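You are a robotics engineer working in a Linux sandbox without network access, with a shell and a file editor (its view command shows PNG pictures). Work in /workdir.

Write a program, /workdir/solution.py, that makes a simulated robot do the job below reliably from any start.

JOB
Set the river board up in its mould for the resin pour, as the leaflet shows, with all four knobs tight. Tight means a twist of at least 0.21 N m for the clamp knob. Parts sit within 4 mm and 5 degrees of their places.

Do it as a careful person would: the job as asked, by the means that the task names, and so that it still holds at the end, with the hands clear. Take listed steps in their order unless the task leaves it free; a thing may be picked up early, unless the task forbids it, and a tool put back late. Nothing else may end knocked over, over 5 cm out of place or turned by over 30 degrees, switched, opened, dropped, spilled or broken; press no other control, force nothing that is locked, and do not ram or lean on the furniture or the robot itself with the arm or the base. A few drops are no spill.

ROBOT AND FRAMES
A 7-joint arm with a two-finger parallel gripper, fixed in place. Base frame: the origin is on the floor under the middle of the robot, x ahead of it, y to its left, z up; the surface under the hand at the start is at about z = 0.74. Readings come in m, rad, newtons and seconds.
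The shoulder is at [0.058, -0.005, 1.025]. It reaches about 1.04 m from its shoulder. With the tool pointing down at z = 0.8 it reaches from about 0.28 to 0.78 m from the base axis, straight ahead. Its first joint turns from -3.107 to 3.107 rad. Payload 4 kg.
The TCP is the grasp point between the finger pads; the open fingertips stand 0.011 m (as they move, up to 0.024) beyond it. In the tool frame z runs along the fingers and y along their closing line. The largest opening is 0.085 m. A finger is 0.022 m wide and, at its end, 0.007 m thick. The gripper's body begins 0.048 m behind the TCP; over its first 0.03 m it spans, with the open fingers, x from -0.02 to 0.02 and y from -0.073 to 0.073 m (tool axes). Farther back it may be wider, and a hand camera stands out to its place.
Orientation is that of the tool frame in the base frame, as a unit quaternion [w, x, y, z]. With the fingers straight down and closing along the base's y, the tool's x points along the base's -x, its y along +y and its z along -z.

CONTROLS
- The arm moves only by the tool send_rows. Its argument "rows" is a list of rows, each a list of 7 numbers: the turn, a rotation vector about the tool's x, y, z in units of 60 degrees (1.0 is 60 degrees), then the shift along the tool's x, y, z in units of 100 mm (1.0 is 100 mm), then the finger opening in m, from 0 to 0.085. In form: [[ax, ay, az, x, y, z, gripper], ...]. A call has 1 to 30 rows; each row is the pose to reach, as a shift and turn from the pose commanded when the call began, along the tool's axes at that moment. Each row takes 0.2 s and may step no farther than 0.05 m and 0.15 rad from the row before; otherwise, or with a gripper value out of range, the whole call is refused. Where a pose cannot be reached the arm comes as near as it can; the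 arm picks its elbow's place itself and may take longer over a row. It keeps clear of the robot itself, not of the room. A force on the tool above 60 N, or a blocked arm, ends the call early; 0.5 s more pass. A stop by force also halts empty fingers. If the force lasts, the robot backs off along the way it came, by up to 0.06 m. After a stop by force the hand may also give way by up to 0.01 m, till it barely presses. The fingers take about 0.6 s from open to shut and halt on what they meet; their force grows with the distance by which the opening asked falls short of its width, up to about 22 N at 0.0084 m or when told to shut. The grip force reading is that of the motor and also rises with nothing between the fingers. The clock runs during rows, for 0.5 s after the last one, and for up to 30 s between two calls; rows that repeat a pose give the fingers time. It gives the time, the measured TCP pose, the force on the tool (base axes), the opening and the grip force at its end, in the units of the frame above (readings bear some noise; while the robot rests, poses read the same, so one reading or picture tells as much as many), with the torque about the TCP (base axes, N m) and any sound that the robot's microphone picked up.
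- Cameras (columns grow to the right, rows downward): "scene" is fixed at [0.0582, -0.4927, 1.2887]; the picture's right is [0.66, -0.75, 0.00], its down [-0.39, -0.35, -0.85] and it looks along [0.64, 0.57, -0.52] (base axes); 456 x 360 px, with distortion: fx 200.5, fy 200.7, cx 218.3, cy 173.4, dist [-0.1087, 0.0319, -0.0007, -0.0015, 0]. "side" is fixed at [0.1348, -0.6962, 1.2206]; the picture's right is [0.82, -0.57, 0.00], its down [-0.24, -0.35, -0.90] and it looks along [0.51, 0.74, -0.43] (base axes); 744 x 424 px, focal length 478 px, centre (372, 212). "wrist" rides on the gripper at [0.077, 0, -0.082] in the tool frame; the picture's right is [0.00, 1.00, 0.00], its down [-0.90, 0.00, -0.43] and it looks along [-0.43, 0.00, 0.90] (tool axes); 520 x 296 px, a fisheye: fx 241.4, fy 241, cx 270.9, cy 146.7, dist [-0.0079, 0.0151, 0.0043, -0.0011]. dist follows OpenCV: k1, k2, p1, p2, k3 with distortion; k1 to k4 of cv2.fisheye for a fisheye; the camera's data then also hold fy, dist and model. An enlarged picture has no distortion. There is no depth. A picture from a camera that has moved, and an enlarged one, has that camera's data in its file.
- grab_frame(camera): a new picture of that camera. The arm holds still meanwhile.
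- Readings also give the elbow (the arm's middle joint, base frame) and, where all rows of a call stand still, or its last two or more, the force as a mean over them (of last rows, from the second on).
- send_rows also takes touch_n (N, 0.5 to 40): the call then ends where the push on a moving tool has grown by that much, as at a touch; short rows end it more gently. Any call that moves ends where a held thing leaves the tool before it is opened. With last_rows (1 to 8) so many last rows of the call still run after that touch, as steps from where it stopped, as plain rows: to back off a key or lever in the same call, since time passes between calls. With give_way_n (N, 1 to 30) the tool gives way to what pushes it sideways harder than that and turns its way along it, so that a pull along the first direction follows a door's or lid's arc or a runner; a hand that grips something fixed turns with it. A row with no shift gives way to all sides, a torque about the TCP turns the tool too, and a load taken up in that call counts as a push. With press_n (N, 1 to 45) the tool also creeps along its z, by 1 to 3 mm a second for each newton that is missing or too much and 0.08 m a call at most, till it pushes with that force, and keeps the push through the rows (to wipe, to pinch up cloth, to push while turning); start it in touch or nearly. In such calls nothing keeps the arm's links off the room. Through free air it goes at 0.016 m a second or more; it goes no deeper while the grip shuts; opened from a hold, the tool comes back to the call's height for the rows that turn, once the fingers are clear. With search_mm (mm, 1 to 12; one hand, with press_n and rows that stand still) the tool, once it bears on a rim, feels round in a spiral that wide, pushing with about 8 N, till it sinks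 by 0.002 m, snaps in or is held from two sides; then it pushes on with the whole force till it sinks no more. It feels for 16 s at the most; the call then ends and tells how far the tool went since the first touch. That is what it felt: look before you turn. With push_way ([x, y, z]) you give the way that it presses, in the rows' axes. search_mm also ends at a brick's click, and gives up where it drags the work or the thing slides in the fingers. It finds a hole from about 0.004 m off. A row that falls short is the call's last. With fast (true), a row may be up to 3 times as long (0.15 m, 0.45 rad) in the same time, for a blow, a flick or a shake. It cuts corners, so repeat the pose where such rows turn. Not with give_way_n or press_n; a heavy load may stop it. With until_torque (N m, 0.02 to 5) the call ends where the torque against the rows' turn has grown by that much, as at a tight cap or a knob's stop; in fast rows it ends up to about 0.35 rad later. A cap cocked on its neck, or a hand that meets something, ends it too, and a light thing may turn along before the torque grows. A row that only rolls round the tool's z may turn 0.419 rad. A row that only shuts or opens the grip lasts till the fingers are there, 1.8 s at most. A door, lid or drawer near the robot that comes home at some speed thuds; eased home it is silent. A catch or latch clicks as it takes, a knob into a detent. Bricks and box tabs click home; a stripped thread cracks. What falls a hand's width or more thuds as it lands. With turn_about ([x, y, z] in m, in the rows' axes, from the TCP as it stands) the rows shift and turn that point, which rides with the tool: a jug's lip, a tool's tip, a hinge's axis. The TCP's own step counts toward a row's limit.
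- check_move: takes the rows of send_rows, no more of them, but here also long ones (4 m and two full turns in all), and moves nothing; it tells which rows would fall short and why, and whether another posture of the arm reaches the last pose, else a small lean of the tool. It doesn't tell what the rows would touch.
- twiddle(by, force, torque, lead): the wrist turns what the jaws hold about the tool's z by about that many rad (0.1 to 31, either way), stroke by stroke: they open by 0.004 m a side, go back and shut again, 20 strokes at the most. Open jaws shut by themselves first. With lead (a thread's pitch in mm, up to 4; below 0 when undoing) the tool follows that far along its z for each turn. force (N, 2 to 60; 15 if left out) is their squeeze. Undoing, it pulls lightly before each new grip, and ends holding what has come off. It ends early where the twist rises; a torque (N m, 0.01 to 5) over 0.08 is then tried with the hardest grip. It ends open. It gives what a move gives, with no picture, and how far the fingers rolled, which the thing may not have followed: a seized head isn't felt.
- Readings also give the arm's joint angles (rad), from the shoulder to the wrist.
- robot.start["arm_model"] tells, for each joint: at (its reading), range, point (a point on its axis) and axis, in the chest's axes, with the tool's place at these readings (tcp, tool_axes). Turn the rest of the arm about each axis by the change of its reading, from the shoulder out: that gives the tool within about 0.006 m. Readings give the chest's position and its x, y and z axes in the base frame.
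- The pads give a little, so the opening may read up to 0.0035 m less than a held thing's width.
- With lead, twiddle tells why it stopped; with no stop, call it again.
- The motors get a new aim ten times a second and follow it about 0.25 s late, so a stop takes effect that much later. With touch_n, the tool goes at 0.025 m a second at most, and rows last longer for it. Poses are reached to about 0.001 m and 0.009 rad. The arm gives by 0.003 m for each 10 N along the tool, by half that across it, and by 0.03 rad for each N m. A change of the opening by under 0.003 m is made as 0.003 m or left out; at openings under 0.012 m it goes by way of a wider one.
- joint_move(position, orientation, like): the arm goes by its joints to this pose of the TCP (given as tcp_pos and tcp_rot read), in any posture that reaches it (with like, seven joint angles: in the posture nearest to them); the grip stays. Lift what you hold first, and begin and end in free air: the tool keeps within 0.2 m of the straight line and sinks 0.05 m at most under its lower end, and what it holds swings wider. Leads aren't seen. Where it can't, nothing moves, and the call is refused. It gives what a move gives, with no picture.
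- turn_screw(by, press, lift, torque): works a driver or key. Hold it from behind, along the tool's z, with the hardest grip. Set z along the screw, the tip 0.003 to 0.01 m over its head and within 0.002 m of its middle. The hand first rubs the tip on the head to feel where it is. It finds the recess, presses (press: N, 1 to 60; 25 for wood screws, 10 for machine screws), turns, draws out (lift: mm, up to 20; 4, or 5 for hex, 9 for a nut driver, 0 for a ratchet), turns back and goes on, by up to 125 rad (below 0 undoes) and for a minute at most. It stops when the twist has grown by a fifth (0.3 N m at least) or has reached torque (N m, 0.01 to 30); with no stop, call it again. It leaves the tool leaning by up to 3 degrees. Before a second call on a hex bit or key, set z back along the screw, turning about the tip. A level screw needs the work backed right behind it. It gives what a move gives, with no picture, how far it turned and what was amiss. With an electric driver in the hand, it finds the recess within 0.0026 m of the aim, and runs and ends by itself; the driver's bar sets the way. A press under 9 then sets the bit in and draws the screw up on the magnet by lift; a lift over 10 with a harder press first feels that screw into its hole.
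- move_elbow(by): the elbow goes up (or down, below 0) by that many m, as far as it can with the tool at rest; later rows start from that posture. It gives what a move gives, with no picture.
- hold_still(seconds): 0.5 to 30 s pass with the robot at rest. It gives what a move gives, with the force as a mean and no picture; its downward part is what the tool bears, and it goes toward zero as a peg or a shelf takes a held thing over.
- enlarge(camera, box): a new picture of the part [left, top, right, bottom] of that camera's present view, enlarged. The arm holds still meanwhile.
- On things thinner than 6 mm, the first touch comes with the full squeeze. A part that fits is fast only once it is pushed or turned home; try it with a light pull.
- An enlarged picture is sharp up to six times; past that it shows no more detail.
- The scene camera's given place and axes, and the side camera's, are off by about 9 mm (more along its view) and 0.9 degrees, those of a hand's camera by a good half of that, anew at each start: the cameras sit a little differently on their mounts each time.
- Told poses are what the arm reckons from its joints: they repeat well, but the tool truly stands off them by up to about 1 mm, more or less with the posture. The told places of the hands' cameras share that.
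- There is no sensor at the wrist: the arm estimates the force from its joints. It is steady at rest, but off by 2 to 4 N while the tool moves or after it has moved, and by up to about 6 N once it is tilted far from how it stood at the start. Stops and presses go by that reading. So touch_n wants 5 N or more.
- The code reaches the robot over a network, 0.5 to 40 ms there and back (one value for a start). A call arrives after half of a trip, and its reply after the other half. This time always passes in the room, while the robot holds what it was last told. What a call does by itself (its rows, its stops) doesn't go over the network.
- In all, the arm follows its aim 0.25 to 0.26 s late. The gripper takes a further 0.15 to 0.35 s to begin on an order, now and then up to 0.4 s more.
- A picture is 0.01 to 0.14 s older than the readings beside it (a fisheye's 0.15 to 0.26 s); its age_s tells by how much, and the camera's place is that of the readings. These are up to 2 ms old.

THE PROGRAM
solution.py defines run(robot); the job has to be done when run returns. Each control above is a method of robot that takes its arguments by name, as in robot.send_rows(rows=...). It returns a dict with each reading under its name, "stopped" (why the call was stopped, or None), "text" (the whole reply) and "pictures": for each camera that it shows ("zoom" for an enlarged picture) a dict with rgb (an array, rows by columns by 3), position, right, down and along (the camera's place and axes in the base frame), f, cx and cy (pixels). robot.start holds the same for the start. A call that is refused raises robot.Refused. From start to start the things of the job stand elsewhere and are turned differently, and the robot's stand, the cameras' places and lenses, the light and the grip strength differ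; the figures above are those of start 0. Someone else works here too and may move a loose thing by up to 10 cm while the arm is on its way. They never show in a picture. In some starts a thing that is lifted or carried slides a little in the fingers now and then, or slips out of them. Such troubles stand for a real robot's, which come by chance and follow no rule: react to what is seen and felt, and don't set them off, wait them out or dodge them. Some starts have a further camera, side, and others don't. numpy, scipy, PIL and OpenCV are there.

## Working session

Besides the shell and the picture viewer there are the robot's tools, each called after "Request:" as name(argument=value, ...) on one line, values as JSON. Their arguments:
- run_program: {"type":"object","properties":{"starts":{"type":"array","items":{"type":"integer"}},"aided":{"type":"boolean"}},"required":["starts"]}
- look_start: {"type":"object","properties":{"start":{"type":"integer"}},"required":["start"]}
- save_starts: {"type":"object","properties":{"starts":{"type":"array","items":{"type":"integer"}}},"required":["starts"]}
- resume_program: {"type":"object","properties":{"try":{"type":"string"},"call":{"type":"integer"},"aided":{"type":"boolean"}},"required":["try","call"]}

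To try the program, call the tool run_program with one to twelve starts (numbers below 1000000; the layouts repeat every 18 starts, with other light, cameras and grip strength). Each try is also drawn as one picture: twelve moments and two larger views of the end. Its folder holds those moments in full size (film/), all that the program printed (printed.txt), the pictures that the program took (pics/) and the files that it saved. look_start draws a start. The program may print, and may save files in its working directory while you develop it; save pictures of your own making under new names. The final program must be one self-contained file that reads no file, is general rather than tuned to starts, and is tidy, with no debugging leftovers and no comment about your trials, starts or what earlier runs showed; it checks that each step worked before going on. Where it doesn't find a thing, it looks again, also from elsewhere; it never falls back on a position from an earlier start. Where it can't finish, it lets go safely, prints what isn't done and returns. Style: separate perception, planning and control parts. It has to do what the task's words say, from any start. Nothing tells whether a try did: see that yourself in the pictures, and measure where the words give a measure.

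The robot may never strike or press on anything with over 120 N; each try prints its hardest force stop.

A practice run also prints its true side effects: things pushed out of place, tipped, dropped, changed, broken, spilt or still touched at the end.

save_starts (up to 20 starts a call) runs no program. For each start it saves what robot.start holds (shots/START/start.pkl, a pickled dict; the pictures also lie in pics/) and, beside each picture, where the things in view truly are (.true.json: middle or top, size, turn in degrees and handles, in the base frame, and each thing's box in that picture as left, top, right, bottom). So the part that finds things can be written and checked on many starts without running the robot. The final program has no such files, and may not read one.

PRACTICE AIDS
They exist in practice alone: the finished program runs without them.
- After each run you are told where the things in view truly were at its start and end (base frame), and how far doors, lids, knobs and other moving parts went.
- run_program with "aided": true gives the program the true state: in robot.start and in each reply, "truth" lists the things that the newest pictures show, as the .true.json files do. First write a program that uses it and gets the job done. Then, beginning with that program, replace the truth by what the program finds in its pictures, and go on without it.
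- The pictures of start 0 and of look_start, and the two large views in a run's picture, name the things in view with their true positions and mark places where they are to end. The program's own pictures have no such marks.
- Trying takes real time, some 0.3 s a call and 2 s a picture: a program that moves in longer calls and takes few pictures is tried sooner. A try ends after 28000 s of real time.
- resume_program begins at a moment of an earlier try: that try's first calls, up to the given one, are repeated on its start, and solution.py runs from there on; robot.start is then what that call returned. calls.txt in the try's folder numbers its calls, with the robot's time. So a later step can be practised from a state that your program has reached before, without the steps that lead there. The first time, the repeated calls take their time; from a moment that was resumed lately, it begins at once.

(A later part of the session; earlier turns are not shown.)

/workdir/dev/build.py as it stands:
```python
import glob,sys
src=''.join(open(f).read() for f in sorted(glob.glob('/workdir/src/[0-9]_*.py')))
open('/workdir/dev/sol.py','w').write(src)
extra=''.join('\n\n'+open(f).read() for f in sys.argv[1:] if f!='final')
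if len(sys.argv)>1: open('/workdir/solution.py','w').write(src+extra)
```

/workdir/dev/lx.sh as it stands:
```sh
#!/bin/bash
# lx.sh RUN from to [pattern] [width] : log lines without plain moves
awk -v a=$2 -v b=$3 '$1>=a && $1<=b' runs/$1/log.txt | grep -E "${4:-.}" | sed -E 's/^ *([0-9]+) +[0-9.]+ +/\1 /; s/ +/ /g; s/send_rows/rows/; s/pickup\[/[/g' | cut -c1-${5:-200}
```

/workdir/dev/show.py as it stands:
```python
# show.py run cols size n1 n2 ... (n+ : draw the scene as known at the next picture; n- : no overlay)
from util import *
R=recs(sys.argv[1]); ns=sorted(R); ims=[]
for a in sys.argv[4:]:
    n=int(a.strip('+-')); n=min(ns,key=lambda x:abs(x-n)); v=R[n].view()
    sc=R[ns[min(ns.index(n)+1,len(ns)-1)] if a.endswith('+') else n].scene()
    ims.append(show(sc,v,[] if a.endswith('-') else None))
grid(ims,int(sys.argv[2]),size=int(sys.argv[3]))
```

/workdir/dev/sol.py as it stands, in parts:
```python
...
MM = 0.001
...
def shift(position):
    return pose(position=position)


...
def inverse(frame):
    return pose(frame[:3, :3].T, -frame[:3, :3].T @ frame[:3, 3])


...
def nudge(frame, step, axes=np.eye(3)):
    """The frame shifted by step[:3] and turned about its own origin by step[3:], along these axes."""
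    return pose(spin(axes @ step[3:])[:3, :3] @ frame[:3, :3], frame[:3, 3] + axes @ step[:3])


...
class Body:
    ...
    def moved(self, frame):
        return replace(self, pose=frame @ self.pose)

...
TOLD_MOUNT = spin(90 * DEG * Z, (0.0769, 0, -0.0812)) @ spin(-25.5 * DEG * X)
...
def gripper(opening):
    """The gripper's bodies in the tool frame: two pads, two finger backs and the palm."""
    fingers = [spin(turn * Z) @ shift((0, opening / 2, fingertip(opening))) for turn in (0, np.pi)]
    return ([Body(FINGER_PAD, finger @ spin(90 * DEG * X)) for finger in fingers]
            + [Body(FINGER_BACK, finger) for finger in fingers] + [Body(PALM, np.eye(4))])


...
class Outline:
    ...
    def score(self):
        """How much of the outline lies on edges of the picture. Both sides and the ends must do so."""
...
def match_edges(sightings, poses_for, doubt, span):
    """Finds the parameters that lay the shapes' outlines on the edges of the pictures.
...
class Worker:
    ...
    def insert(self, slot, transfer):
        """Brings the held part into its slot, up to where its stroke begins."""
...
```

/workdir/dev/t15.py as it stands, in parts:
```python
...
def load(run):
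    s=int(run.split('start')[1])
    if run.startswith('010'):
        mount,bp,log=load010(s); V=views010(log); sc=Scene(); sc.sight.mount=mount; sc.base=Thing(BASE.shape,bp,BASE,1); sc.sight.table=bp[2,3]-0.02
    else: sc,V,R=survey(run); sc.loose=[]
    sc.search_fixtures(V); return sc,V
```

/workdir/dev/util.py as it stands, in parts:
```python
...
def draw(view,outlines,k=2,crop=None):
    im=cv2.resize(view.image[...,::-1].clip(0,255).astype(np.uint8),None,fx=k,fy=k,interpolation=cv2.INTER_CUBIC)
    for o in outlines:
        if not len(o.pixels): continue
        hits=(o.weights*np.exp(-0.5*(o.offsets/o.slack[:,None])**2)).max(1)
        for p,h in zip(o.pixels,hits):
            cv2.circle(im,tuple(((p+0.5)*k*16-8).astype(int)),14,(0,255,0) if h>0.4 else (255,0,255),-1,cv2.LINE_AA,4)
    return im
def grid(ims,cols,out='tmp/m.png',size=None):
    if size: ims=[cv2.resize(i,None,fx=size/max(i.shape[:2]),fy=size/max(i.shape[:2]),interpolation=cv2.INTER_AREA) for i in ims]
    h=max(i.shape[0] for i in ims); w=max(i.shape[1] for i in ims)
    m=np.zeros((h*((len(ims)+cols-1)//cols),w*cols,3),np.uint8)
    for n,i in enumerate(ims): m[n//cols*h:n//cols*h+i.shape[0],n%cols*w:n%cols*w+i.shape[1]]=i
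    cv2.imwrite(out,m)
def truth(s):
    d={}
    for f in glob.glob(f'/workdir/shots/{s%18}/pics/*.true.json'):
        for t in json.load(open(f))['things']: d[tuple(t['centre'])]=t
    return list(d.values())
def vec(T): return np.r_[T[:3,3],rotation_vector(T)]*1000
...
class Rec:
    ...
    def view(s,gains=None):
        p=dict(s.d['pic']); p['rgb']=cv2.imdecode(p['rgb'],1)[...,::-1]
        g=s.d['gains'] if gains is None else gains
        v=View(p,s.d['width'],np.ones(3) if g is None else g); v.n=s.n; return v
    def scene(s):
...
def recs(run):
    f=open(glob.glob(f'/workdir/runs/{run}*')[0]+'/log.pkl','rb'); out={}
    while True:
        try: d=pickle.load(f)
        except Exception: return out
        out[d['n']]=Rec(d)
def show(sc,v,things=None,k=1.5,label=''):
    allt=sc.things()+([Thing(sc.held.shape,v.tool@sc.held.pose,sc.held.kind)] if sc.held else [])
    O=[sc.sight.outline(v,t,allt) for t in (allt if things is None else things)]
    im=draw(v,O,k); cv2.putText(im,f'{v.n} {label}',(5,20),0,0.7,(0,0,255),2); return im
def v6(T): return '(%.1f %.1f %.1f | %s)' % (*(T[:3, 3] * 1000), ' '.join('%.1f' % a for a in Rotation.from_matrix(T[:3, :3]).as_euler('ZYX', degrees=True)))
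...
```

View /workdir/tmp/m.png

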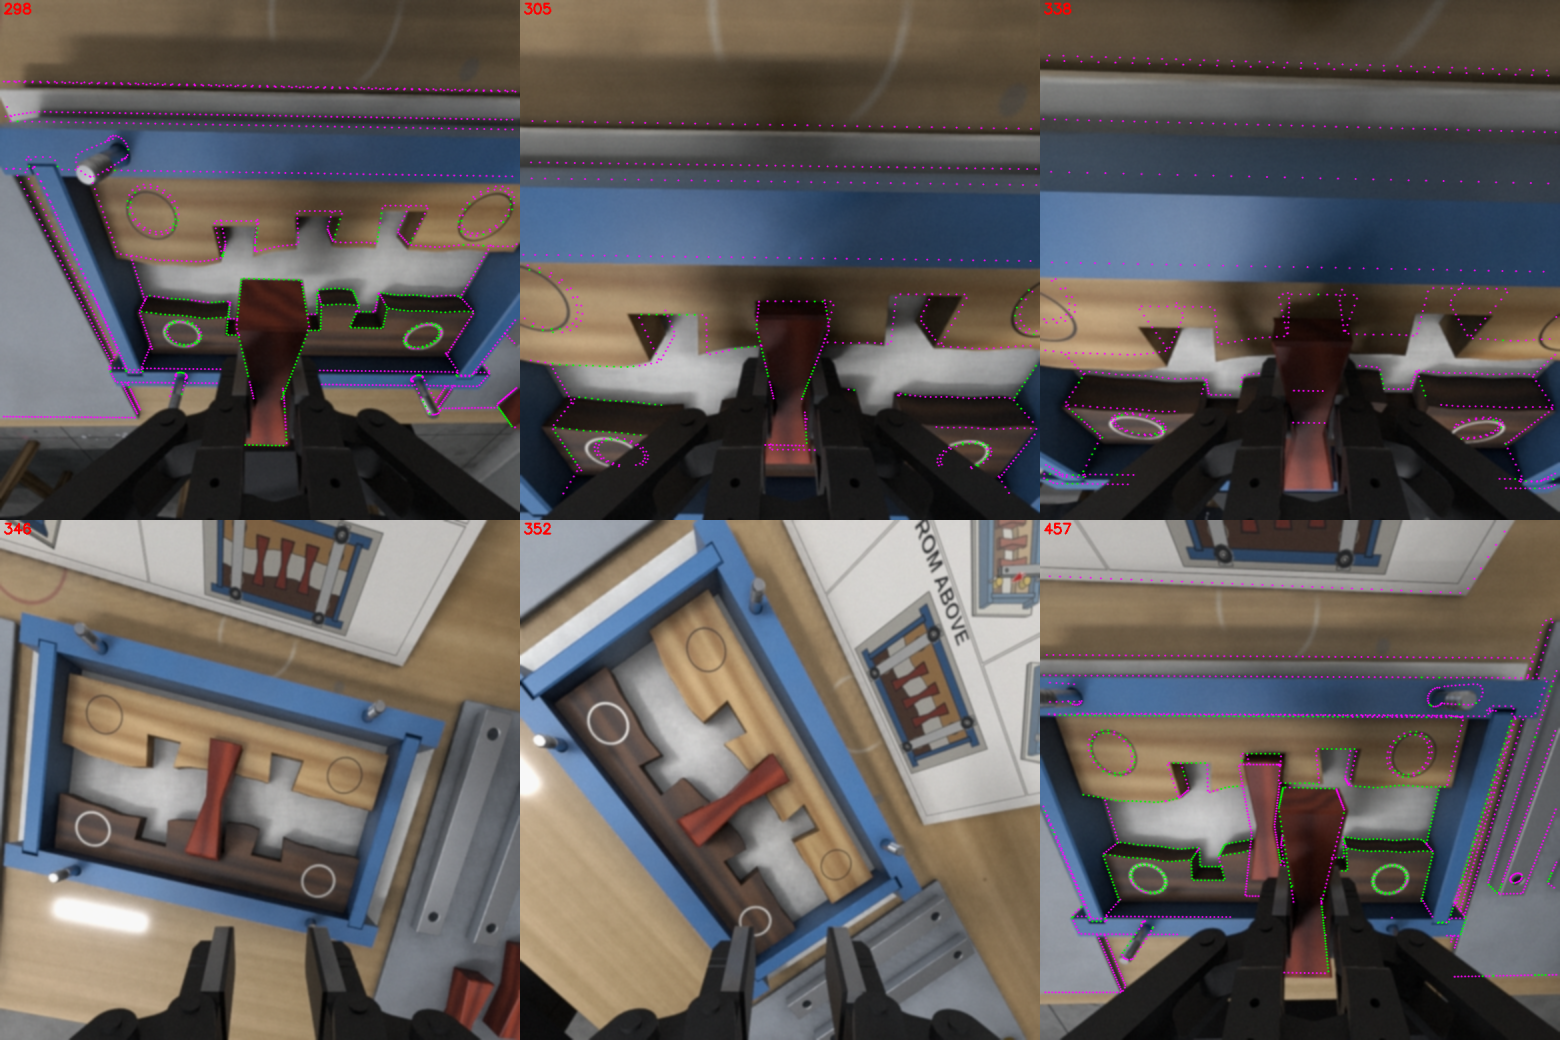

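```bash
cd /workdir; dev/lx.sh 021_start30 219 281 . 170 | grep -v "rows [0-9]* (" | head -60; dev/lx.sh 021_start30 0 201 'calibrate|find_at' 170; python - <<'E'
import sys; sys.path.insert(0,'dev')
from util import *
import glob,json
print(glob.glob('shots/*/pics/*true*')[:3])
E
```

```text
219 < in_hand -> pale slab(-23.2 1.8 12.1 | -0.1 -0.4 -180.0)q0.63 1.6s
219 moved 1.6 0.0 -4.7 0.0 -0.1 -0.1 0.63
220 > lower [(523.9 56.7 776.4 | -92.3 -0.4 180.0) 0.0400] 
222 . rows 16 {'touch_n': 10} (524.5 56.8 783.2 | -92.4 -0.3 -179.8) w41.9 F [-1.5 -0.1 0. ] q [ 0.6 1.8 0.8 -1.2] stopped in row 13: TOUCH 
222 < lower -> 0.0068 
223 . rows 2 {'press_n': 10, 'search_mm': 3} (525.7 55.7 782.4 | -91.2 0.2 -179.8) w41.9 F [4.1 5.5 5.2] q [ 0.6 1.8 0.8 -1.1] clock: 364.7 | tcp_pos: [0.5257, 0.0557, 0.
225 < in_hand -> pale slab(-23.3 2.3 11.8 | -1.2 -0.1 -179.9)q0.65 1.5s
225 moved -0.1 0.5 -0.3 0.0 0.2 -1.1 0.65
225 > release [0.0473] 
227 > push_home [slot pale slab[ 0. 47.] pale slab(523.8 79.0 770.7 | -90.0 0.3 0.2)q0.65] 
229 . move_elbow 0 {'by': 0.2} (523.3 51.8 829.1 | -92.3 -0.3 -180.0) w0.0 F [-0.1 0.2 -0.9] q [ 0.4 1.8 0.8 -1.4] 
232 . rows 6 {'touch_n': 8} (508.8 78.6 797.6 | -0.2 -0.2 179.8) w0.0 F [-0.3 -0.7 0.7] q [-0. 1.8 0.7 -0.2] 
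233 . rows 12 {'touch_n': 8} (532.6 77.7 797.9 | -0.2 -0.1 179.8) w0.0 F [-1.7 0.3 1.3] q [-0. 1.7 0.7 -0.2] 
235 > look_at_mould [0] 
241 < find_at slot pale slab[ 0. 47.] -> pale slab(540.5 78.0 764.9 | -91.2 -0.0 0.0)q0.81 1.1s
241 > fill [slot dark slab[ 0. -47.]] 
241 > inspect [dark slab(436.3 395.8 753.0 | -1.6 -0.1 0.0)q0.65 0] 
247 review [v244 v247] dark slab(435.9 395.9 753.0 | -1.7 -0.0 0.0)q0.78 gone [] 0.5s
247 < transfer dark slab(435.9 395.9 753.0 | -1.7 -0.0 0.0)q0.78 -> transfer[[(24.0 4.5 15.0 | 0.0 0.0 180.0) w53.8 b15 o75.8 c1.07] goal(467.1 80.4 764.2 | -92.3 0.0 0.0
247 > pick [dark slab(435.9 395.9 753.0 | -1.7 -0.0 0.0)q0.78 [(24.0 4.5 15.0 | 0.0 0.0 180.0) w53.8 b15 o75.8 c1.07] [v244 v247]] 
253 . rows 6 {'touch_n': 8} (461.1 399.6 767.9 | -1.9 -0.1 179.9) w76.2 F [-1. -0.2 -0.1] q [ 0. 1.4 0.8 -0.8] 
255 > insert [slot dark slab[ 0. -47.] transfer[[(24.0 4.5 15.0 | 0.0 0.0 180.0) w53.8 b15 o75.8 c1.07] goal(467.1 80.4 764.2 | -92.3 0.0 0.0) o59.8 c1.85]] 
259 < in_hand -> dark slab(-24.1 4.5 9.2 | 0.0 -0.1 179.9)q0.72 1.1s
259 moved 0.9 -0.0 -5.5 -0.1 0.0 0.0 0.72
260 > lower [(470.6 56.2 773.4 | -92.2 -0.1 -179.9) 0.0400] 
262 . rows 16 {'touch_n': 10} (470.5 56.0 780.4 | -92.6 0.0 -180.0) w54.4 F [-0.6 -0.2 1.2] q [ 0.3 2. 0.6 -1.4] stopped in row 13: TOUCH 
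262 < lower -> 0.0070 
263 . rows 2 {'press_n': 10, 'search_mm': 3} (474.1 55.7 780.5 | -92.1 0.0 -179.4) w54.4 F [5.1 2.4 6.6] q [ 0.3 2. 0.6 -1.4] clock: 437.2 | tcp_pos: [0.4741, 0.0557, 0.7
265 < in_hand -> dark slab(-24.3 4.6 9.8 | -0.1 -0.1 179.8)q0.66 1.6s
265 moved -0.3 0.1 0.5 -0.0 -0.0 -0.2 0.66
265 > release [0.0598] 
267 > push_home [slot dark slab[ 0. -47.] dark slab(470.4 80.3 770.7 | -92.0 0.1 0.5)q0.66] 
272 . rows 6 {'touch_n': 8} (490.8 79.8 798.2 | -1.9 0.0 180.0) w0.0 F [ 0.6 -0.3 0.5] q [-0. 1.9 0.6 -0.2] 
273 . rows 14 {'touch_n': 8} (464.9 79.9 798.4 | -1.9 -0.3 -180.0) w0.0 F [ 4.3 -1.2 -0.8] q [-0. 2. 0.6 -0.3] 
275 > look_at_mould [0] 
281 < find_at slot dark slab[ 0. -47.] -> dark slab(446.8 80.0 764.9 | -91.8 0.0 0.1)q0.77 1.1s
281 > fill [slot key[0. 3.]] 
281 > inspect [key(294.3 -85.5 756.4 | 55.4 5.6 -5.1)q0.79 0] 
30 < calibrate -> base(494.8 80.3 753.9 | 88.2 -0.0 -0.0)q0.83 
106 < find_at slot long wall[ 0. 79.] -> long wall(574.1 78.4 774.6 | 88.5 -0.0 -0.0)q0.73 
140 < find_at slot long wall[ 0. -79.] -> long wall(415.7 82.1 774.4 | -92.1 0.0 0.0)q0.76 
172 < find_at slot short wall[131. 0.] -> short wall(489.8 -51.0 773.7 | -1.8 -0.0 0.2)q0.71 
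201 < find_at slot short wall[-131. 0.] -> short wall(500.0 212.2 774.1 | -1.4 0.0 0.2)q0.77 
['shots/3/pics/000_wrist.true.json', 'shots/3/pics/000_side.true.json', 'shots/3/pics/000_scene.true.json']
```

```bash
cd /workdir; python dev/show.py 021_start30 3 520 101+ 104+ 237+ 240+ 278+ 281+; cat dev/util.py
```

```text
import os,sys,pickle,json,time,glob
os.system('python /workdir/dev/build.py')
sys.path.insert(0,'/workdir/dev')
from sol import *
np.set_printoptions(precision=3,suppress=True,linewidth=200)
def draw(view,outlines,k=2,crop=None):
    im=cv2.resize(view.image[...,::-1].clip(0,255).astype(np.uint8),None,fx=k,fy=k,interpolation=cv2.INTER_CUBIC)
    for o in outlines:
        if not len(o.pixels): continue
        hits=(o.weights*np.exp(-0.5*(o.offsets/o.slack[:,None])**2)).max(1)
        for p,h in zip(o.pixels,hits):
            cv2.circle(im,tuple(((p+0.5)*k*16-8).astype(int)),14,(0,255,0) if h>0.4 else (255,0,255),-1,cv2.LINE_AA,4)
    return im
def grid(ims,cols,out='tmp/m.png',size=None):
    if size: ims=[cv2.resize(i,None,fx=size/max(i.shape[:2]),fy=size/max(i.shape[:2]),interpolation=cv2.INTER_AREA) for i in ims]
    h=max(i.shape[0] for i in ims); w=max(i.shape[1] for i in ims)
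    m=np.zeros((h*((len(ims)+cols-1)//cols),w*cols,3),np.uint8)
    for n,i in enumerate(ims): m[n//cols*h:n//cols*h+i.shape[0],n%cols*w:n%cols*w+i.shape[1]]=i
    cv2.imwrite(out,m)
def truth(s):
    d={}
    for f in glob.glob(f'/workdir/shots/{s%18}/pics/*.true.json'):
        for t in json.load(open(f))['things']: d[tuple(t['centre'])]=t
    return list(d.values())
def vec(T): return np.r_[T[:3,3],rotation_vector(T)]*1000
def load010(s):
    res=pickle.load(open('/workdir/tmp/mounts.pkl','rb'))
    res[6]=(TOLD_MOUNT@spin(np.array([7.4,3.3,-7.0])*1e-3,np.array([4.8,0.3,-10.7])*1e-3),spin(-90*DEG*Z,(0.48,0.08,0.76)))
    log=pickle.load(open(f'/workdir/runs/010_start{s}/log.pkl','rb'))
    return res[s][0],res[s][1],log
def loadpic(f):
    c=json.load(open(f[:-4]+'.json')); c['rgb']=cv2.imread(f)[...,::-1].copy()
    return c

def views010(log,tag='s'):
    g=white_balance([l['pic'] for l in log if l['tag']=='s'])
    return [View(l['pic'],l['width'],g) for l in log if l['tag']==tag]

KINDS={k.name:k for k in (BASE,LEAFLET,*KIT)}
class Rec:
    "one logged picture, with the scene as it was known just before it"
    def __init__(s,d):
        s.d=d; s.n=d['n']; s.truth=d['truth']
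    def view(s,gains=None):
        p=dict(s.d['pic']); p['rgb']=cv2.imdecode(p['rgb'],1)[...,::-1]
        g=s.d['gains'] if gains is None else gains
        v=View(p,s.d['width'],np.ones(3) if g is None else g); v.n=s.n; return v
    def scene(s):
        sc=Scene(); sc.sight.mount=s.d['mount']; sc.sight.table=s.d['table']; sc.sight.top=s.d['top']; sc.held=None
        slots=list(itertools.chain(*STEPS.values()))
        for tag,name,P,q,w in s.d['things']:
            k=KINDS.get(name) or min(TRAYS,key=lambda k:abs(k.shape.size[1]-w)); t=Thing(k.shape,P.copy(),k,q)
            if k is BASE: sc.base=t
            elif tag=='fix': sc.fixtures.append(t)
            elif tag=='loose': sc.loose.append(t)
            elif tag=='held': sc.held=t
            else: sc.placed[min((x for x in slots if x.kind is k),key=lambda x:np.linalg.norm((sc.base.pose@x.pose)[:3,3]-P[:3,3]))]=t
        return sc
def recs(run):
    f=open(glob.glob(f'/workdir/runs/{run}*')[0]+'/log.pkl','rb'); out={}
    while True:
        try: d=pickle.load(f)
        except Exception: return out
        out[d['n']]=Rec(d)
def show(sc,v,things=None,k=1.5,label=''):
    allt=sc.things()+([Thing(sc.held.shape,v.tool@sc.held.pose,sc.held.kind)] if sc.held else [])
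    O=[sc.sight.outline(v,t,allt) for t in (allt if things is None else things)]
    im=draw(v,O,k); cv2.putText(im,f'{v.n} {label}',(5,20),0,0.7,(0,0,255),2); return im
def v6(T): return '(%.1f %.1f %.1f | %s)' % (*(T[:3, 3] * 1000), ' '.join('%.1f' % a for a in Rotation.from_matrix(T[:3, :3]).as_euler('ZYX', degrees=True)))
def hover(R,n,k=1.5):
    "redo the hover measurement on picture n"
    v=R[n].view(); sc=R[n].scene(); sc.held=sc.sight.in_hand(sc.held,v); return sc,v
```

View /workdir/tmp/m.png

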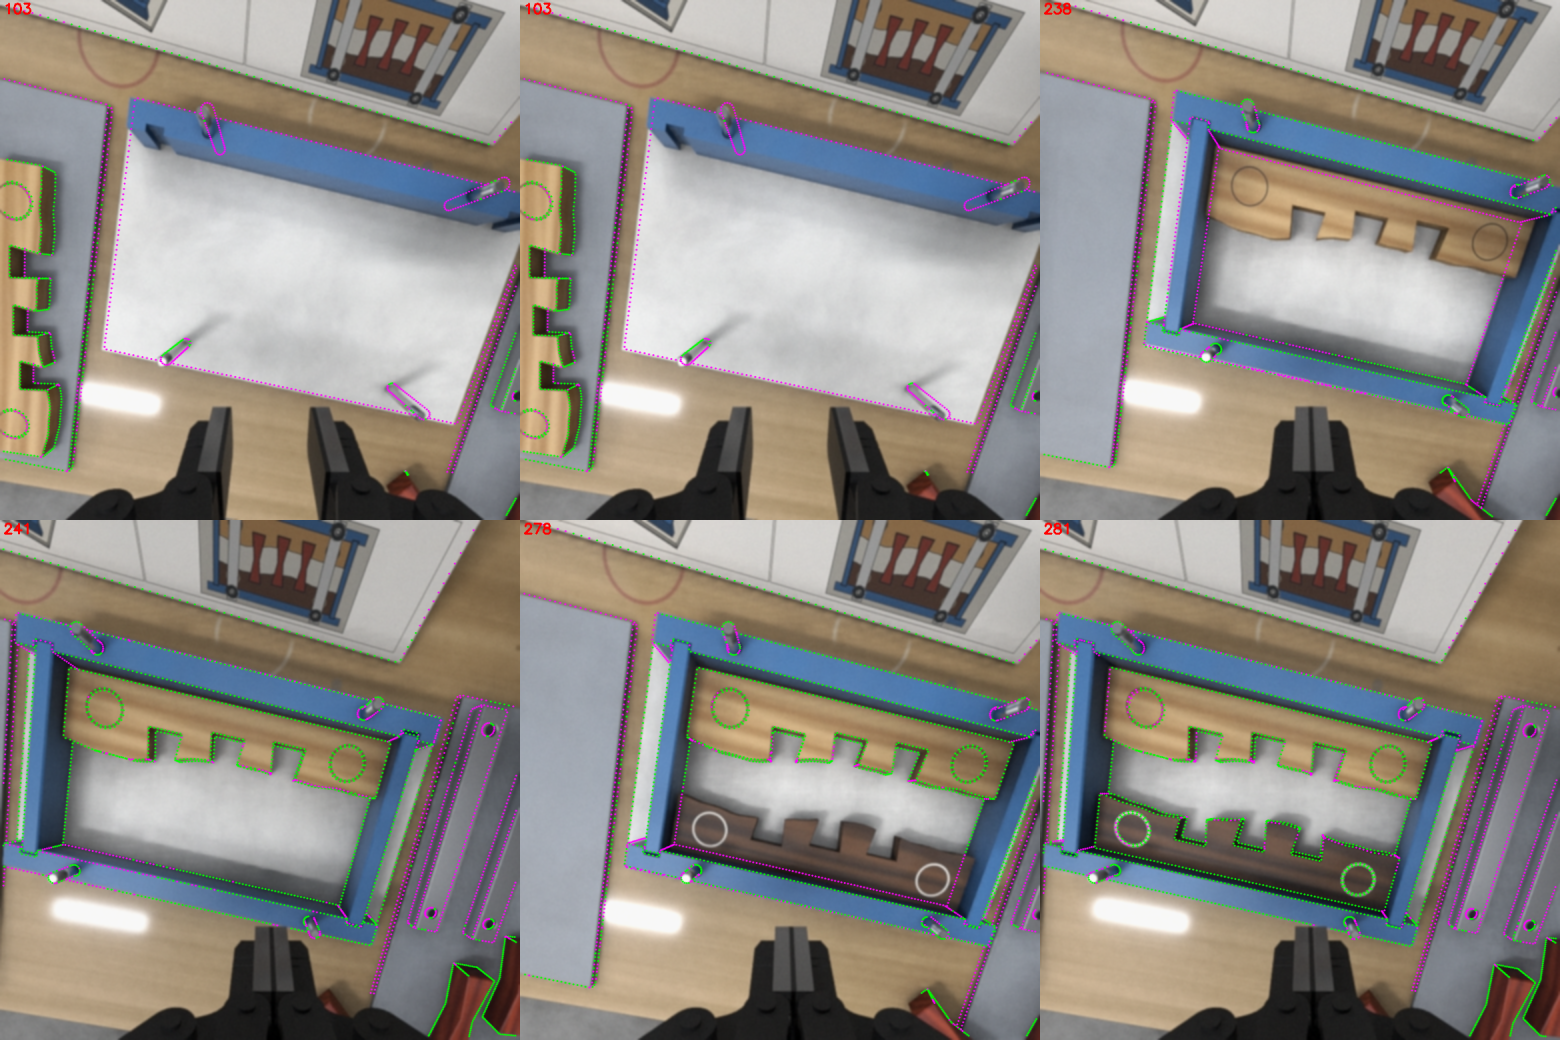

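```bash
cd /workdir; cat > tmp/cal.py <<'E'
import sys; sys.path.insert(0,'dev')
from util import *
for run in sorted(glob.glob('runs/021_*')+glob.glob('runs/018_*')):
    s=int(run.split('start')[1]); name=run[5:]
    f=open(run+'/log.pkl','rb'); d=None
    while True:
        try: d=pickle.load(f)
        except Exception: break
        if d['n']>33 and any(t[0]=='loose' for t in d['things']): break
    b=[t for t in d['things'] if t[1]=='base'][0]
    tb=[t for t in truth(s) if 'base' in t['name'] or 'mould' in t['name']]
    m=inverse(TOLD_MOUNT)@d['mount']
    print(name, v6(b[2]), '%.2f'%b[3], [np.round(np.array(t['centre'])*1000,1) for t in tb][:1], vec(m).round(1))
print(tb)
E
python tmp/cal.py
```

```text
018_start19 (629.9 30.8 759.9 | -90.0 -0.0 0.0) 0.82 [array([630.,  30., 785.])] [-1.3  1.1  0.4 -3.9  1.5  5.6]
018_start20 (530.3 129.1 759.2 | -90.3 0.0 -0.0) 0.85 [array([530., 130., 785.])] [ 3.   3.1 -4.6  9.   2.1 -6.5]
018_start22 (530.0 179.4 759.5 | -90.0 0.0 -0.0) 0.84 [array([530., 180., 785.])] [ -3.2   1.2  12.3  -0.7 -10.7  -0.9]
018_start23 (546.7 130.4 759.5 | -90.7 0.0 0.0) 0.85 [array([548., 131., 785.])] [-0.7  2.7 -2.2  1.8  7.9 -4.6]
018_start24 (478.6 79.7 758.9 | -89.9 0.0 -0.0) 0.83 [array([480.,  80., 785.])] [ 0.6 -1.1  2.2  8.6  1.4 -3.1]
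018_start26 (579.8 179.7 758.6 | -90.0 0.0 0.0) 0.84 [array([580., 180., 785.])] [  0.2   0.3 -13.4   6.1   5.6  -9.3]
018_start27 (612.8 231.3 759.7 | -87.5 0.0 -0.0) 0.81 [array([613., 232., 785.])] [ -2.3   0.9  -2.9   9.3  -0.2 -11.1]
018_start28 (429.3 79.3 759.5 | -90.1 0.0 0.0) 0.84 [array([430.,  80., 785.])] [-0.5  5.5  2.7 -2.4  6.9  1.9]
018_start29 (479.1 130.2 759.6 | -90.0 0.0 -0.0) 0.84 [array([480., 130., 785.])] [ -4.7  -2.3  -6.4   2.1 -15.8   4.3]
018_start31 (438.2 230.7 759.8 | -89.3 0.0 -0.0) 0.84 [array([438., 230., 785.])] [ 2.1 -3.  -5.2  3.5  3.  -2.2]
018_start32 (501.2 85.8 759.9 | 0.4 -0.0 0.0) 0.83 [array([501.,  86., 785.])] [ 4.9 -1.4  8.6 -7.5 -2.8  8. ]
018_start34 (579.2 230.6 759.7 | -89.9 0.0 0.0) 0.87 [array([580., 230., 785.])] [-0.6  1.6 -0.6 -1.2 -2.7 -1.8]
021_start21 (563.7 131.0 759.4 | -87.5 0.0 0.0) 0.84 [array([564., 131., 785.])] [  0.4  -1.8 -12.1  -7.4  -2.4   1.2]
021_start25 (492.4 84.6 760.0 | -90.9 0.0 0.0) 0.86 [array([492.,  84., 785.])] [  5.3   0.4 -12.4  -3.7  -2.4   2.1]
021_start26 (579.6 179.9 758.8 | -90.0 0.0 -0.0) 0.84 [array([580., 180., 785.])] [  0.1   0.3 -13.4   6.3   6.4  -9.5]
021_start27 (612.5 231.2 759.6 | -87.5 0.0 -0.0) 0.82 [array([613., 232., 785.])] [ -2.4   0.9  -2.9   9.4  -0.1 -11.2]
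021_start30 (494.8 80.3 753.9 | -91.8 0.0 0.0) 0.83 [array([497.,  81., 785.])] [ -3.1   2.  -13.1  -7.4  -0.2  -1.7]
021_start31 (437.8 230.6 759.9 | -89.3 0.0 -0.0) 0.84 [array([438., 230., 785.])] [ 2.1 -3.  -5.2  3.8  3.  -2.2]
021_start33 (531.6 77.3 759.1 | -90.7 0.0 -0.0) 0.85 [array([532.,  77., 785.])] [-0.5  5.6 12.3  5.8 -3.5  1.9]
021_start35 (530.2 29.2 759.9 | -89.9 0.0 0.0) 0.86 [array([530.,  30., 785.])] [-0.4  0.8 -3.7 -1.8  3.  -3.1]
021_start36 (650.4 85.1 759.9 | -91.0 0.0 0.0) 0.84 [array([651.,  84., 785.])] [ -0.2  -1.5  -8.  -10.3   6.7  -7.2]
021_start45 (612.8 232.1 759.9 | -87.6 0.0 0.0) 0.83 [array([613., 232., 785.])] [-4.3 -3.6 -2.8 -8.3  3.2 -6.5]
021_start49 (437.8 230.5 759.4 | -89.6 0.0 0.0) 0.83 [array([438., 230., 785.])] [-0.1  6.7 -1.8 -5.1  3.7  4.8]
021_start52 (579.8 228.7 760.1 | -90.1 0.0 0.0) 0.86 [array([580., 230., 785.])] [-0.2 -1.5  5.5  2.   0.6 10.5]
[{'name': 'mould base', 'centre': [0.58, 0.23, 0.785], 'size': [0.33, 0.2, 0.091], 'yaw': -90.0, 'tilt': 0, 'foot_top_z': [0.74, 0.831], 'box': [126, 181, 200, 244]}, {'name': 'long mould wall', 'centre': [0.573, 0.694, 0.766], 'size': [0.3, 0.018, 0.04], 'yaw': -16.0, 'tilt': 8, 'foot_top_z': [0.74, 0.793], 'box': [91, 161, 143, 183]}, {'name': 'short mould wall', 'centre': [0.829, -0.102, 0.76], 'size': [0.012, 0.149, 0.04], 'yaw': -17.0, 'tilt': 0, 'foot_top_z': [0.74, 0.78], 'box': [239, 204, 261, 232]}, {'name': 'long mould wall', 'centre': [0.55, 0.613, 0.768], 'size': [0.3, 0.018, 0.04], 'yaw': 0.0, 'tilt': 0, 'foot_top_z': [0.748, 0.788], 'box': [92, 165, 145, 193]}, {'name': 'short mould wall', 'centre': [0.63, -0.143, 0.768], 'size': [0.012, 0.149, 0.04], 'yaw': -90.0, 'tilt': 0, 'foot_top_z': [0.748, 0.788], 'box': [211, 234, 240, 263]}]
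```

```bash
cd /workdir; cat src/3_vision.py | sed -n 1,175p; dev/lx.sh 021_start30 20 31 . 150
```

```text
# ======================================================================================
# Perception
# ======================================================================================

def colour_features(rgb):
    logs = np.log(rgb + 8)
    return np.stack([logs[..., 0] - logs[..., 1], logs[..., 2] - logs[..., 1], np.log(rgb.mean(-1) + 8)], -1)


def likeness(rgb, colour):
    """How well pixels match a colour, from 0 to 1."""
    middle, width = np.moveaxis(np.float32(colour), -2, 0)
    return 1 / (1 + ((((colour_features(rgb) - middle) / width) ** 2).sum(-1) / 2) ** 2)


def white_balance(pictures):
    """The gains that make the nearly grey pixels of the pictures grey."""
    pixels = np.vstack([picture["rgb"][::6, ::6].reshape(-1, 3) for picture in pictures]).astype(float)
    tints = colour_features(pixels[(pixels.min(1) > 50) & (pixels.max(1) < 245)])[:, :2]
    cast = np.zeros(2)
    for _ in range(6):
        cast = np.average(tints, 0, np.exp(-((tints - cast) ** 2).sum(1) / (2 * 0.07 ** 2)))
    gains = np.exp([-cast[0], 0, -cast[1]])
    return gains / gains.mean()


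class View:
    """An undistorted picture of the hand camera, with the tool's pose and opening at that time."""

    def __init__(self, picture, opening, gains):
        told = frame_of([picture[name] for name in ("right", "down", "along")], picture["position"])
        self.tool = told @ inverse(TOLD_MOUNT)
        self.opening = opening
        self.focal = picture["f"]
        self.centre = np.array([picture["cx"], picture["cy"]]) - 0.5
        balanced = np.minimum(picture["rgb"] * gains, 255 * gains.min())      # glare stays white
        self.image = cv2.GaussianBlur(balanced.astype(np.float32), (0, 0), 0.7)
        self.extent = np.array(self.image.shape[1::-1])
        self.slopes = [cv2.Scharr(self.image, cv2.CV_32F, *order) / 32 for order in ((1, 0), (0, 1))]
        self.light = cv2.GaussianBlur(self.image.mean(2), (0, 0), 2) + 20

    def project(self, points):
        """Pixels of points that are given in the camera's frame."""
        return points[..., :2] / np.maximum(points[..., 2:], 0.01) * self.focal + self.centre

    def shows(self, points, border=3):
        pixels = self.project(points)
        return (points[..., 2] > 0.02) & ((pixels > border) & (pixels < self.extent - 1 - border)).all(-1)

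    def edges_across(self, pixels, normals, span, colours, count=4):
        """The clearest edges along each normal: their offsets in pixels and their weights (0 to 1).
        Each edge should have its colour on the side that its normal points to."""
        steps = np.arange(-np.ceil(span) - 1, np.ceil(span) + 1.25, 0.5)
        track = pixels[:, None] + steps[:, None] * normals[:, None]
        right, down = (sample(slope, track) for slope in self.slopes)
        nx, ny = normals.T[:, :, None, None]
        across = np.linalg.norm(right * nx + down * ny, axis=2)
        along = np.linalg.norm(right * ny - down * nx, axis=2)
        before, here, after = across[:, :-2], across[:, 1:-1], across[:, 2:]
        contrast = np.maximum(across - 0.7 * along, 0)[:, 1:-1] / sample(self.light, track)[:, 1:-1]
        inner = likeness(sample(self.image, track[:, 1:-1] + 2.5 * normals[:, None]), colours[:, None])
        weights = clarity(contrast) * ((here > before) & (here >= after))
        weights *= np.minimum(0.3 + 1.5 * inner, 1)
        offsets = steps[1:-1] + 0.25 * (after - before) / np.maximum(2 * here - before - after, 1e-6)
        best = np.argsort(-weights, axis=1)[:, :count]
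        return np.take_along_axis(np.clip(offsets, -99, 99), best, 1), np.take_along_axis(weights, best, 1)


def sample(image, pixels):
    return cv2.remap(image, pixels.astype(np.float32), None, cv2.INTER_LINEAR, borderMode=cv2.BORDER_REPLICATE)


def clarity(contrast):
    return contrast ** 2 / (contrast ** 2 + 0.05 ** 2)


def in_sight(view, points, hiders):
    """Which points (camera frame) lie in the picture and behind none of the hiders."""
    seen = view.shows(points)
    for hider in hiders:
        if seen.any():
            seen[seen] = ~hider.blocks(np.zeros(3), points[seen])
    return seen


class Outline:
    """The edges of a body (camera frame) that a view should show, and the edges found near them."""

    def __init__(self, view, body, hiders, span):
        shape = body.shape
        facing = np.einsum("nij,nj->ni", shape.edge_faces, inverse(body.pose)[:3, 3] - shape.edge_points) > 0
        rim = facing[:, 0] != facing[:, 1]
        drawn = np.flatnonzero(rim | (shape.is_sharp & facing.any(1)))
        own = in_sight(view, carry(body.pose, shape.edge_points[drawn]), [body])
        outside = ~view.shows(carry(body.pose, shape.edge_points[drawn]))
        chosen = drawn[own][in_sight(view, carry(body.pose, shape.edge_points[drawn[own]]), hiders)]
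        self.view, self.points = view, shape.edge_points[chosen]
        self.is_end = (np.abs(shape.edge_ways[chosen, 0]) < 0.7) | shape.is_mark[chosen]
        self.share = len(chosen) / max(own.sum() + outside.sum(), 1)
        self.pixels = self.pixels_at(body.pose)
        way = view.project(carry(body.pose, self.points + 0.1 * MM * shape.edge_ways[chosen])) - self.pixels
        inward = self.points - 0.1 * MM * shape.edge_faces[chosen].sum(1)
        self.normals = unit(way[:, ::-1] * (1, -1))
        self.normals[((view.project(carry(body.pose, inward)) - self.pixels) * self.normals).sum(1) < 0] *= -1
        # An edge counts by its length in the picture; a crease between two lit faces counts half.
        scale = view.focal / np.maximum(carry(body.pose, self.points)[:, 2], 0.02)
        self.worth = np.minimum(np.linalg.norm(way, axis=1) / (0.1 * MM * scale), 1)
        self.worth *= np.where(rim[chosen] | shape.is_mark[chosen], 1, 0.5)
        self.slack = np.hypot(0.7, 0.25 * MM * scale)
        self.offsets = self.weights = np.zeros((0, 4))
        if len(chosen):
            self.offsets, self.weights = view.edges_across(self.pixels, self.normals, span, shape.edge_colours[chosen])

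    def pixels_at(self, frame):
        return self.view.project(carry(frame, self.points))

    def travel(self, frame):
        """How far each edge moves across itself when the body goes to that pose."""
        return ((self.pixels_at(frame) - self.pixels) * self.normals).sum(1)

    def score(self):
        """How much of the outline lies on edges of the picture. Both sides and the ends must do so."""
        hits = (self.weights * np.exp(-0.5 * (self.offsets / self.slack[:, None]) ** 2)).max(1, initial=0)
        overall = hits @ self.worth / (self.worth.sum() + 2)
        is_left = self.normals @ np.linalg.eigh(self.normals.T @ self.normals)[1][:, 1] > 0
        left, right, ends = ((hits @ (self.worth * part) + 3 * overall) / (self.worth @ part + 3)
                             for part in (is_left, ~is_left, self.is_end))
        return np.sqrt(np.sqrt(left * right) * ends)


def match_edges(sightings, poses_for, doubt, span):
    """Finds the parameters that lay the shapes' outlines on the edges of the pictures.

    sightings: (view, shape, hiders) for each outline, the hiders in the camera's frame.
    poses_for: gives the shapes' poses in the camera's frame for a vector of parameters.
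    doubt: how far each parameter may be from zero. span: how far to look, in pixels.
    Returns the parameters and the outlines that they give."""
    doubt = np.asarray(doubt, float)
    size, noise = len(doubt), np.random.default_rng(0)

    def outlines_at(guess, reach):
        return [Outline(view, Body(shape, frame), hiders, reach)
                for (view, shape, hiders), frame in zip(sightings, poses_for(guess * doubt))]

    guess = np.zeros(size)
    for reach, tries in ((span, 32), (max(span / 3, 2.5), 8), (2, 1)):
        outlines = outlines_at(guess, reach)
        offsets, weights, worth, slack = (np.concatenate([getattr(outline, name) for outline in outlines])
                                          for name in ("offsets", "weights", "worth", "slack"))
        if len(worth) < 8:
            break
        slopes = np.column_stack([
            np.concatenate([outline.travel(frame) for outline, frame in zip(outlines, poses_for(near * doubt))])
            for near in guess + 0.01 * np.eye(size)]) / 0.01
        # One more unknown: all edges may lie a little inside or outside the shape's.
        slopes, prior, eye = np.c_[slopes, 0.6 * slack], np.r_[guess, 0], np.eye(size + 1)
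        worth = worth * min(1, 30 * len(outlines) / worth.sum())
        scatter = np.linalg.inv(eye + slopes.T @ slopes * 4 * size / (len(worth) * reach ** 2))
        steps = noise.multivariate_normal(np.zeros(size + 1), scatter, tries)
        steps[0] = 0
        for blur in np.geomspace(max(reach / 3, 1), 0.8, 6).tolist() + [0.8] * 3:
            miss = offsets - (steps @ slopes.T)[..., None]
            belief = weights * np.exp(-0.5 * (miss / np.maximum(blur, 0.7 * slack)[:, None]) ** 2)
            belief *= (worth / (belief.sum(2) + 0.2) / (0.6 * blur) ** 2)[..., None]
            stiffness = (slopes.T * belief.sum(2)[:, None]) @ slopes + eye
            pull = (belief * miss).sum(2) @ slopes - prior - steps
            steps += np.linalg.solve(stiffness, pull[..., None])[..., 0]
        miss = offsets - (steps @ slopes.T)[..., None]
        merit = (weights * np.exp(-0.5 * (miss / slack[:, None]) ** 2)).max(2) @ worth
        guess = guess + steps[np.argmax(merit - 0.25 * ((prior + steps) ** 2).sum(1)), :size]
    return guess * doubt, outlines_at(guess, 2)
22 . rows 9 (466.2 29.5 1096.2 | 4.9 -10.0 -179.7) w85.1 F [ 0.4 0.3 -0.2] q [0.3 1.6 1.3 0.1] 
24 < search base -> [base(496.8 77.2 741.2 | 88.2 0.0 -0.0)q0.78] 1.6s
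25 . rows 4 (439.1 66.1 975.6 | 10.4 -12.1 -179.8) w85.1 F [ 0. -0.3 0.5] q [0.2 2. 0.8 0.1] 
28 . rows 5 (566.1 90.6 861.0 | 10.9 0.2 -180.0) w85.1 F [ 0.3 -0.1 0.3] q [0.3 1.5 1. 0.2] 
30 < calibrate -> base(494.8 80.3 753.9 | 88.2 -0.0 -0.0)q0.83 
30 < search long wall -> [long wall(439.6 511.2 761.5 | -1.7 -0.0 0.2)q0.73 long wall(438.2 461.4 763.4 | -1.6 -0.1 -0.2)q0.68] 3.0s
30 < search pale slab -> [pale slab(414.7 319.6 753.0 | 1.5 -0.0 0.0)q0.63] 3.7s
30 < search dark slab -> [dark slab(436.3 395.8 753.0 | -1.6 -0.1 0.0)q0.65] 4.8s
30 < search bar -> [bar(508.2 -182.1 751.0 | -0.1 0.0 -0.0)q0.62 bar(508.2 -127.3 751.1 | -0.0 0.0 -0.0)q0.62] 3.2s
30 < search short wall -> [short wall(720.5 -210.0 754.9 | 98.7 0.0 -0.1)q0.75 short wall(529.1 -291.5 763.4 | -0.1 0.0 -0.1)q0.52] 9.7s
30 < search key -> [key(294.3 -85.5 756.4 | 55.4 5.6 -5.1)q0.79 key(374.8 -226.1 758.9 | 4.5 -0.0 -0.1)q0.66 key(337.3 -182.2 758.5 | -0.3 -0.0 -0.0)q
30 < search pad -> [pad(588.6 -350.9 752.4 | -0.7 -0.0 -0.0)q0.71 pad(533.7 -350.9 752.3 | 4.3 -0.0 -0.0)q0.71 pad(257.8 -371.2 745.5 | -176.8 -90.0 1
30 < search knob -> [knob(368.7 -350.6 755.0 | -4.7 0.0 -0.0)q0.72 knob(292.6 -293.2 755.6 | -8.8 -0.0 0.0)q0.70 knob(417.9 -293.9 755.8 | 5.9 -0.0 -0
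30 > fill [slot long wall[ 0. 79.]] 
30 > inspect [long wall(439.6 511.2 761.5 | -1.7 -0.0 0.2)q0.73 0] 
31 . rows 13 (372.5 487.7 979.9 | 53.8 -11.7 180.0) w85.1 F [ 0.9 0.1 -0.1] q [ 0.1 1.4 1. -0. ] 
```

```bash
cd /workdir; cat > tmp/c30.py <<'E'
import sys; sys.path.insert(0,'dev')
from util import *
R=recs('021_start30'); ns=sorted(R); print(ns[:12])
sc=R[ns[9]].scene()
ims=[show(sc,R[n].view(R[ns[9]].d['gains']),[sc.base],2) for n in ns[7:9]]
grid(ims,2,size=900)
print([t for t in truth(30) if 'base' in t['name']])
E
python tmp/c30.py
```

```text
[6, 9, 12, 15, 18, 21, 24, 27, 30, 33, 36, 40]
[{'name': 'mould base', 'centre': [0.497, 0.081, 0.785], 'size': [0.33, 0.2, 0.091], 'yaw': -92.0, 'tilt': 0, 'foot_top_z': [0.74, 0.831], 'box': [89, 176, 172, 240]}]
```

View /workdir/tmp/m.png

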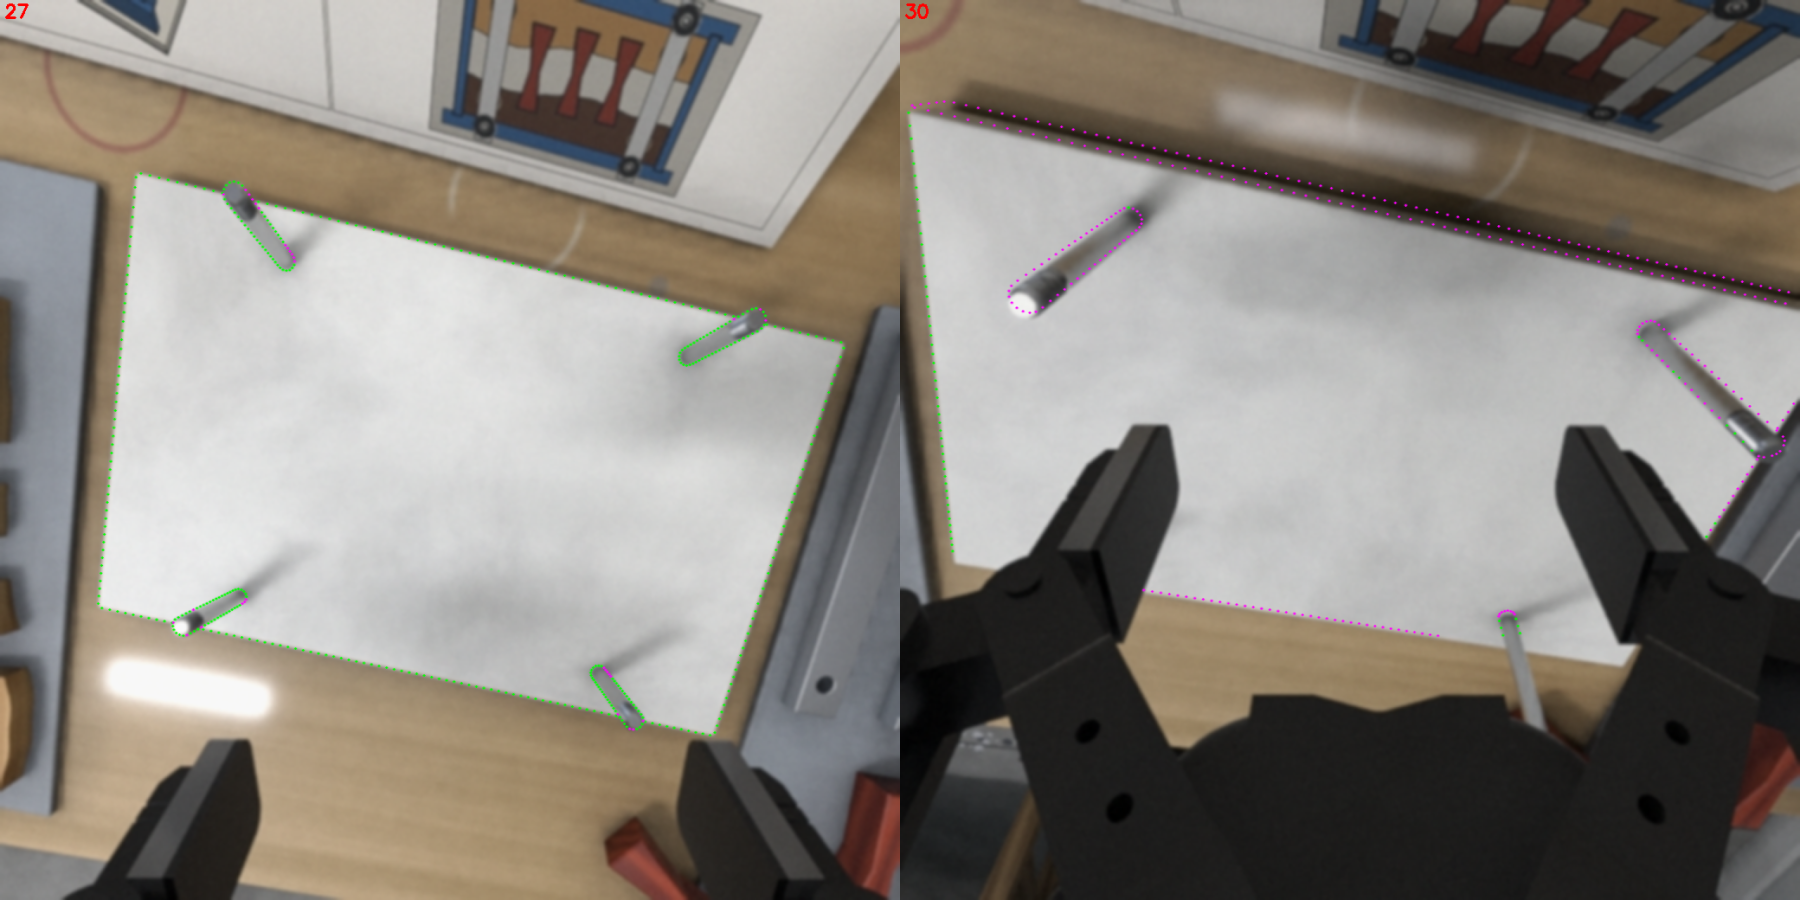

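```bash
cd /workdir; cat > tmp/c30.py <<'E'
import sys; sys.path.insert(0,'dev')
from util import *
import sol
for run in sys.argv[1:]:
    R=recs(run); ns=sorted(R); g=R[ns[9]].d['gains']
    bv,fv=R[ns[7]].view(g),R[ns[8]].view(g)
    pads, backs = gripper(fv.opening)[:2], gripper(fv.opening)[2:]
    for z0 in (0,-10,-20,10,20):
        mount=TOLD_MOUNT@shift(z0*MM*Z)
        for off, span in ((6 * MM, 45), (3 * MM, 12)):
            S=[(fv, pad.shape, [part.moved(inverse(mount)) for part in backs]) for pad in pads]
            step,O=match_edges(S, lambda st:[inverse(nudge(mount, st)) @ pad.pose for pad in pads], [off] * 3 + [0.004] * 3, span)
            mount=nudge(mount,step)
        print(run,z0,vec(inverse(TOLD_MOUNT)@mount).round(1),['%.2f'%o.score() for o in O])
        if z0 in (0,-20): cv2.imwrite(f'tmp/f{-z0}.png',draw(fv,O,2)[400:800,150:900])
cv2.imwrite('tmp/m.png',np.hstack([cv2.imread('tmp/f0.png'),cv2.imread('tmp/f20.png')]))
E
python tmp/c30.py 021_start30
```

```text
021_start30 0 [ -3.1   2.6 -13.3  -1.2  -0.9  -1.6] ['0.93', '0.92']
021_start30 -10 [ -3.1   2.6 -13.3  -1.3  -0.9  -1.6] ['0.93', '0.92']
021_start30 -20 [ -3.1   2.7 -13.3  -0.8  -0.6  -1.8] ['0.93', '0.92']
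021_start30 10 [ 1.4  1.6  9.8 -0.3  1.   5.7] ['0.36', '0.12']
021_start30 20 [-1.  -5.1 19.9  4.7  1.7  3.9] ['0.18', '0.23']
```

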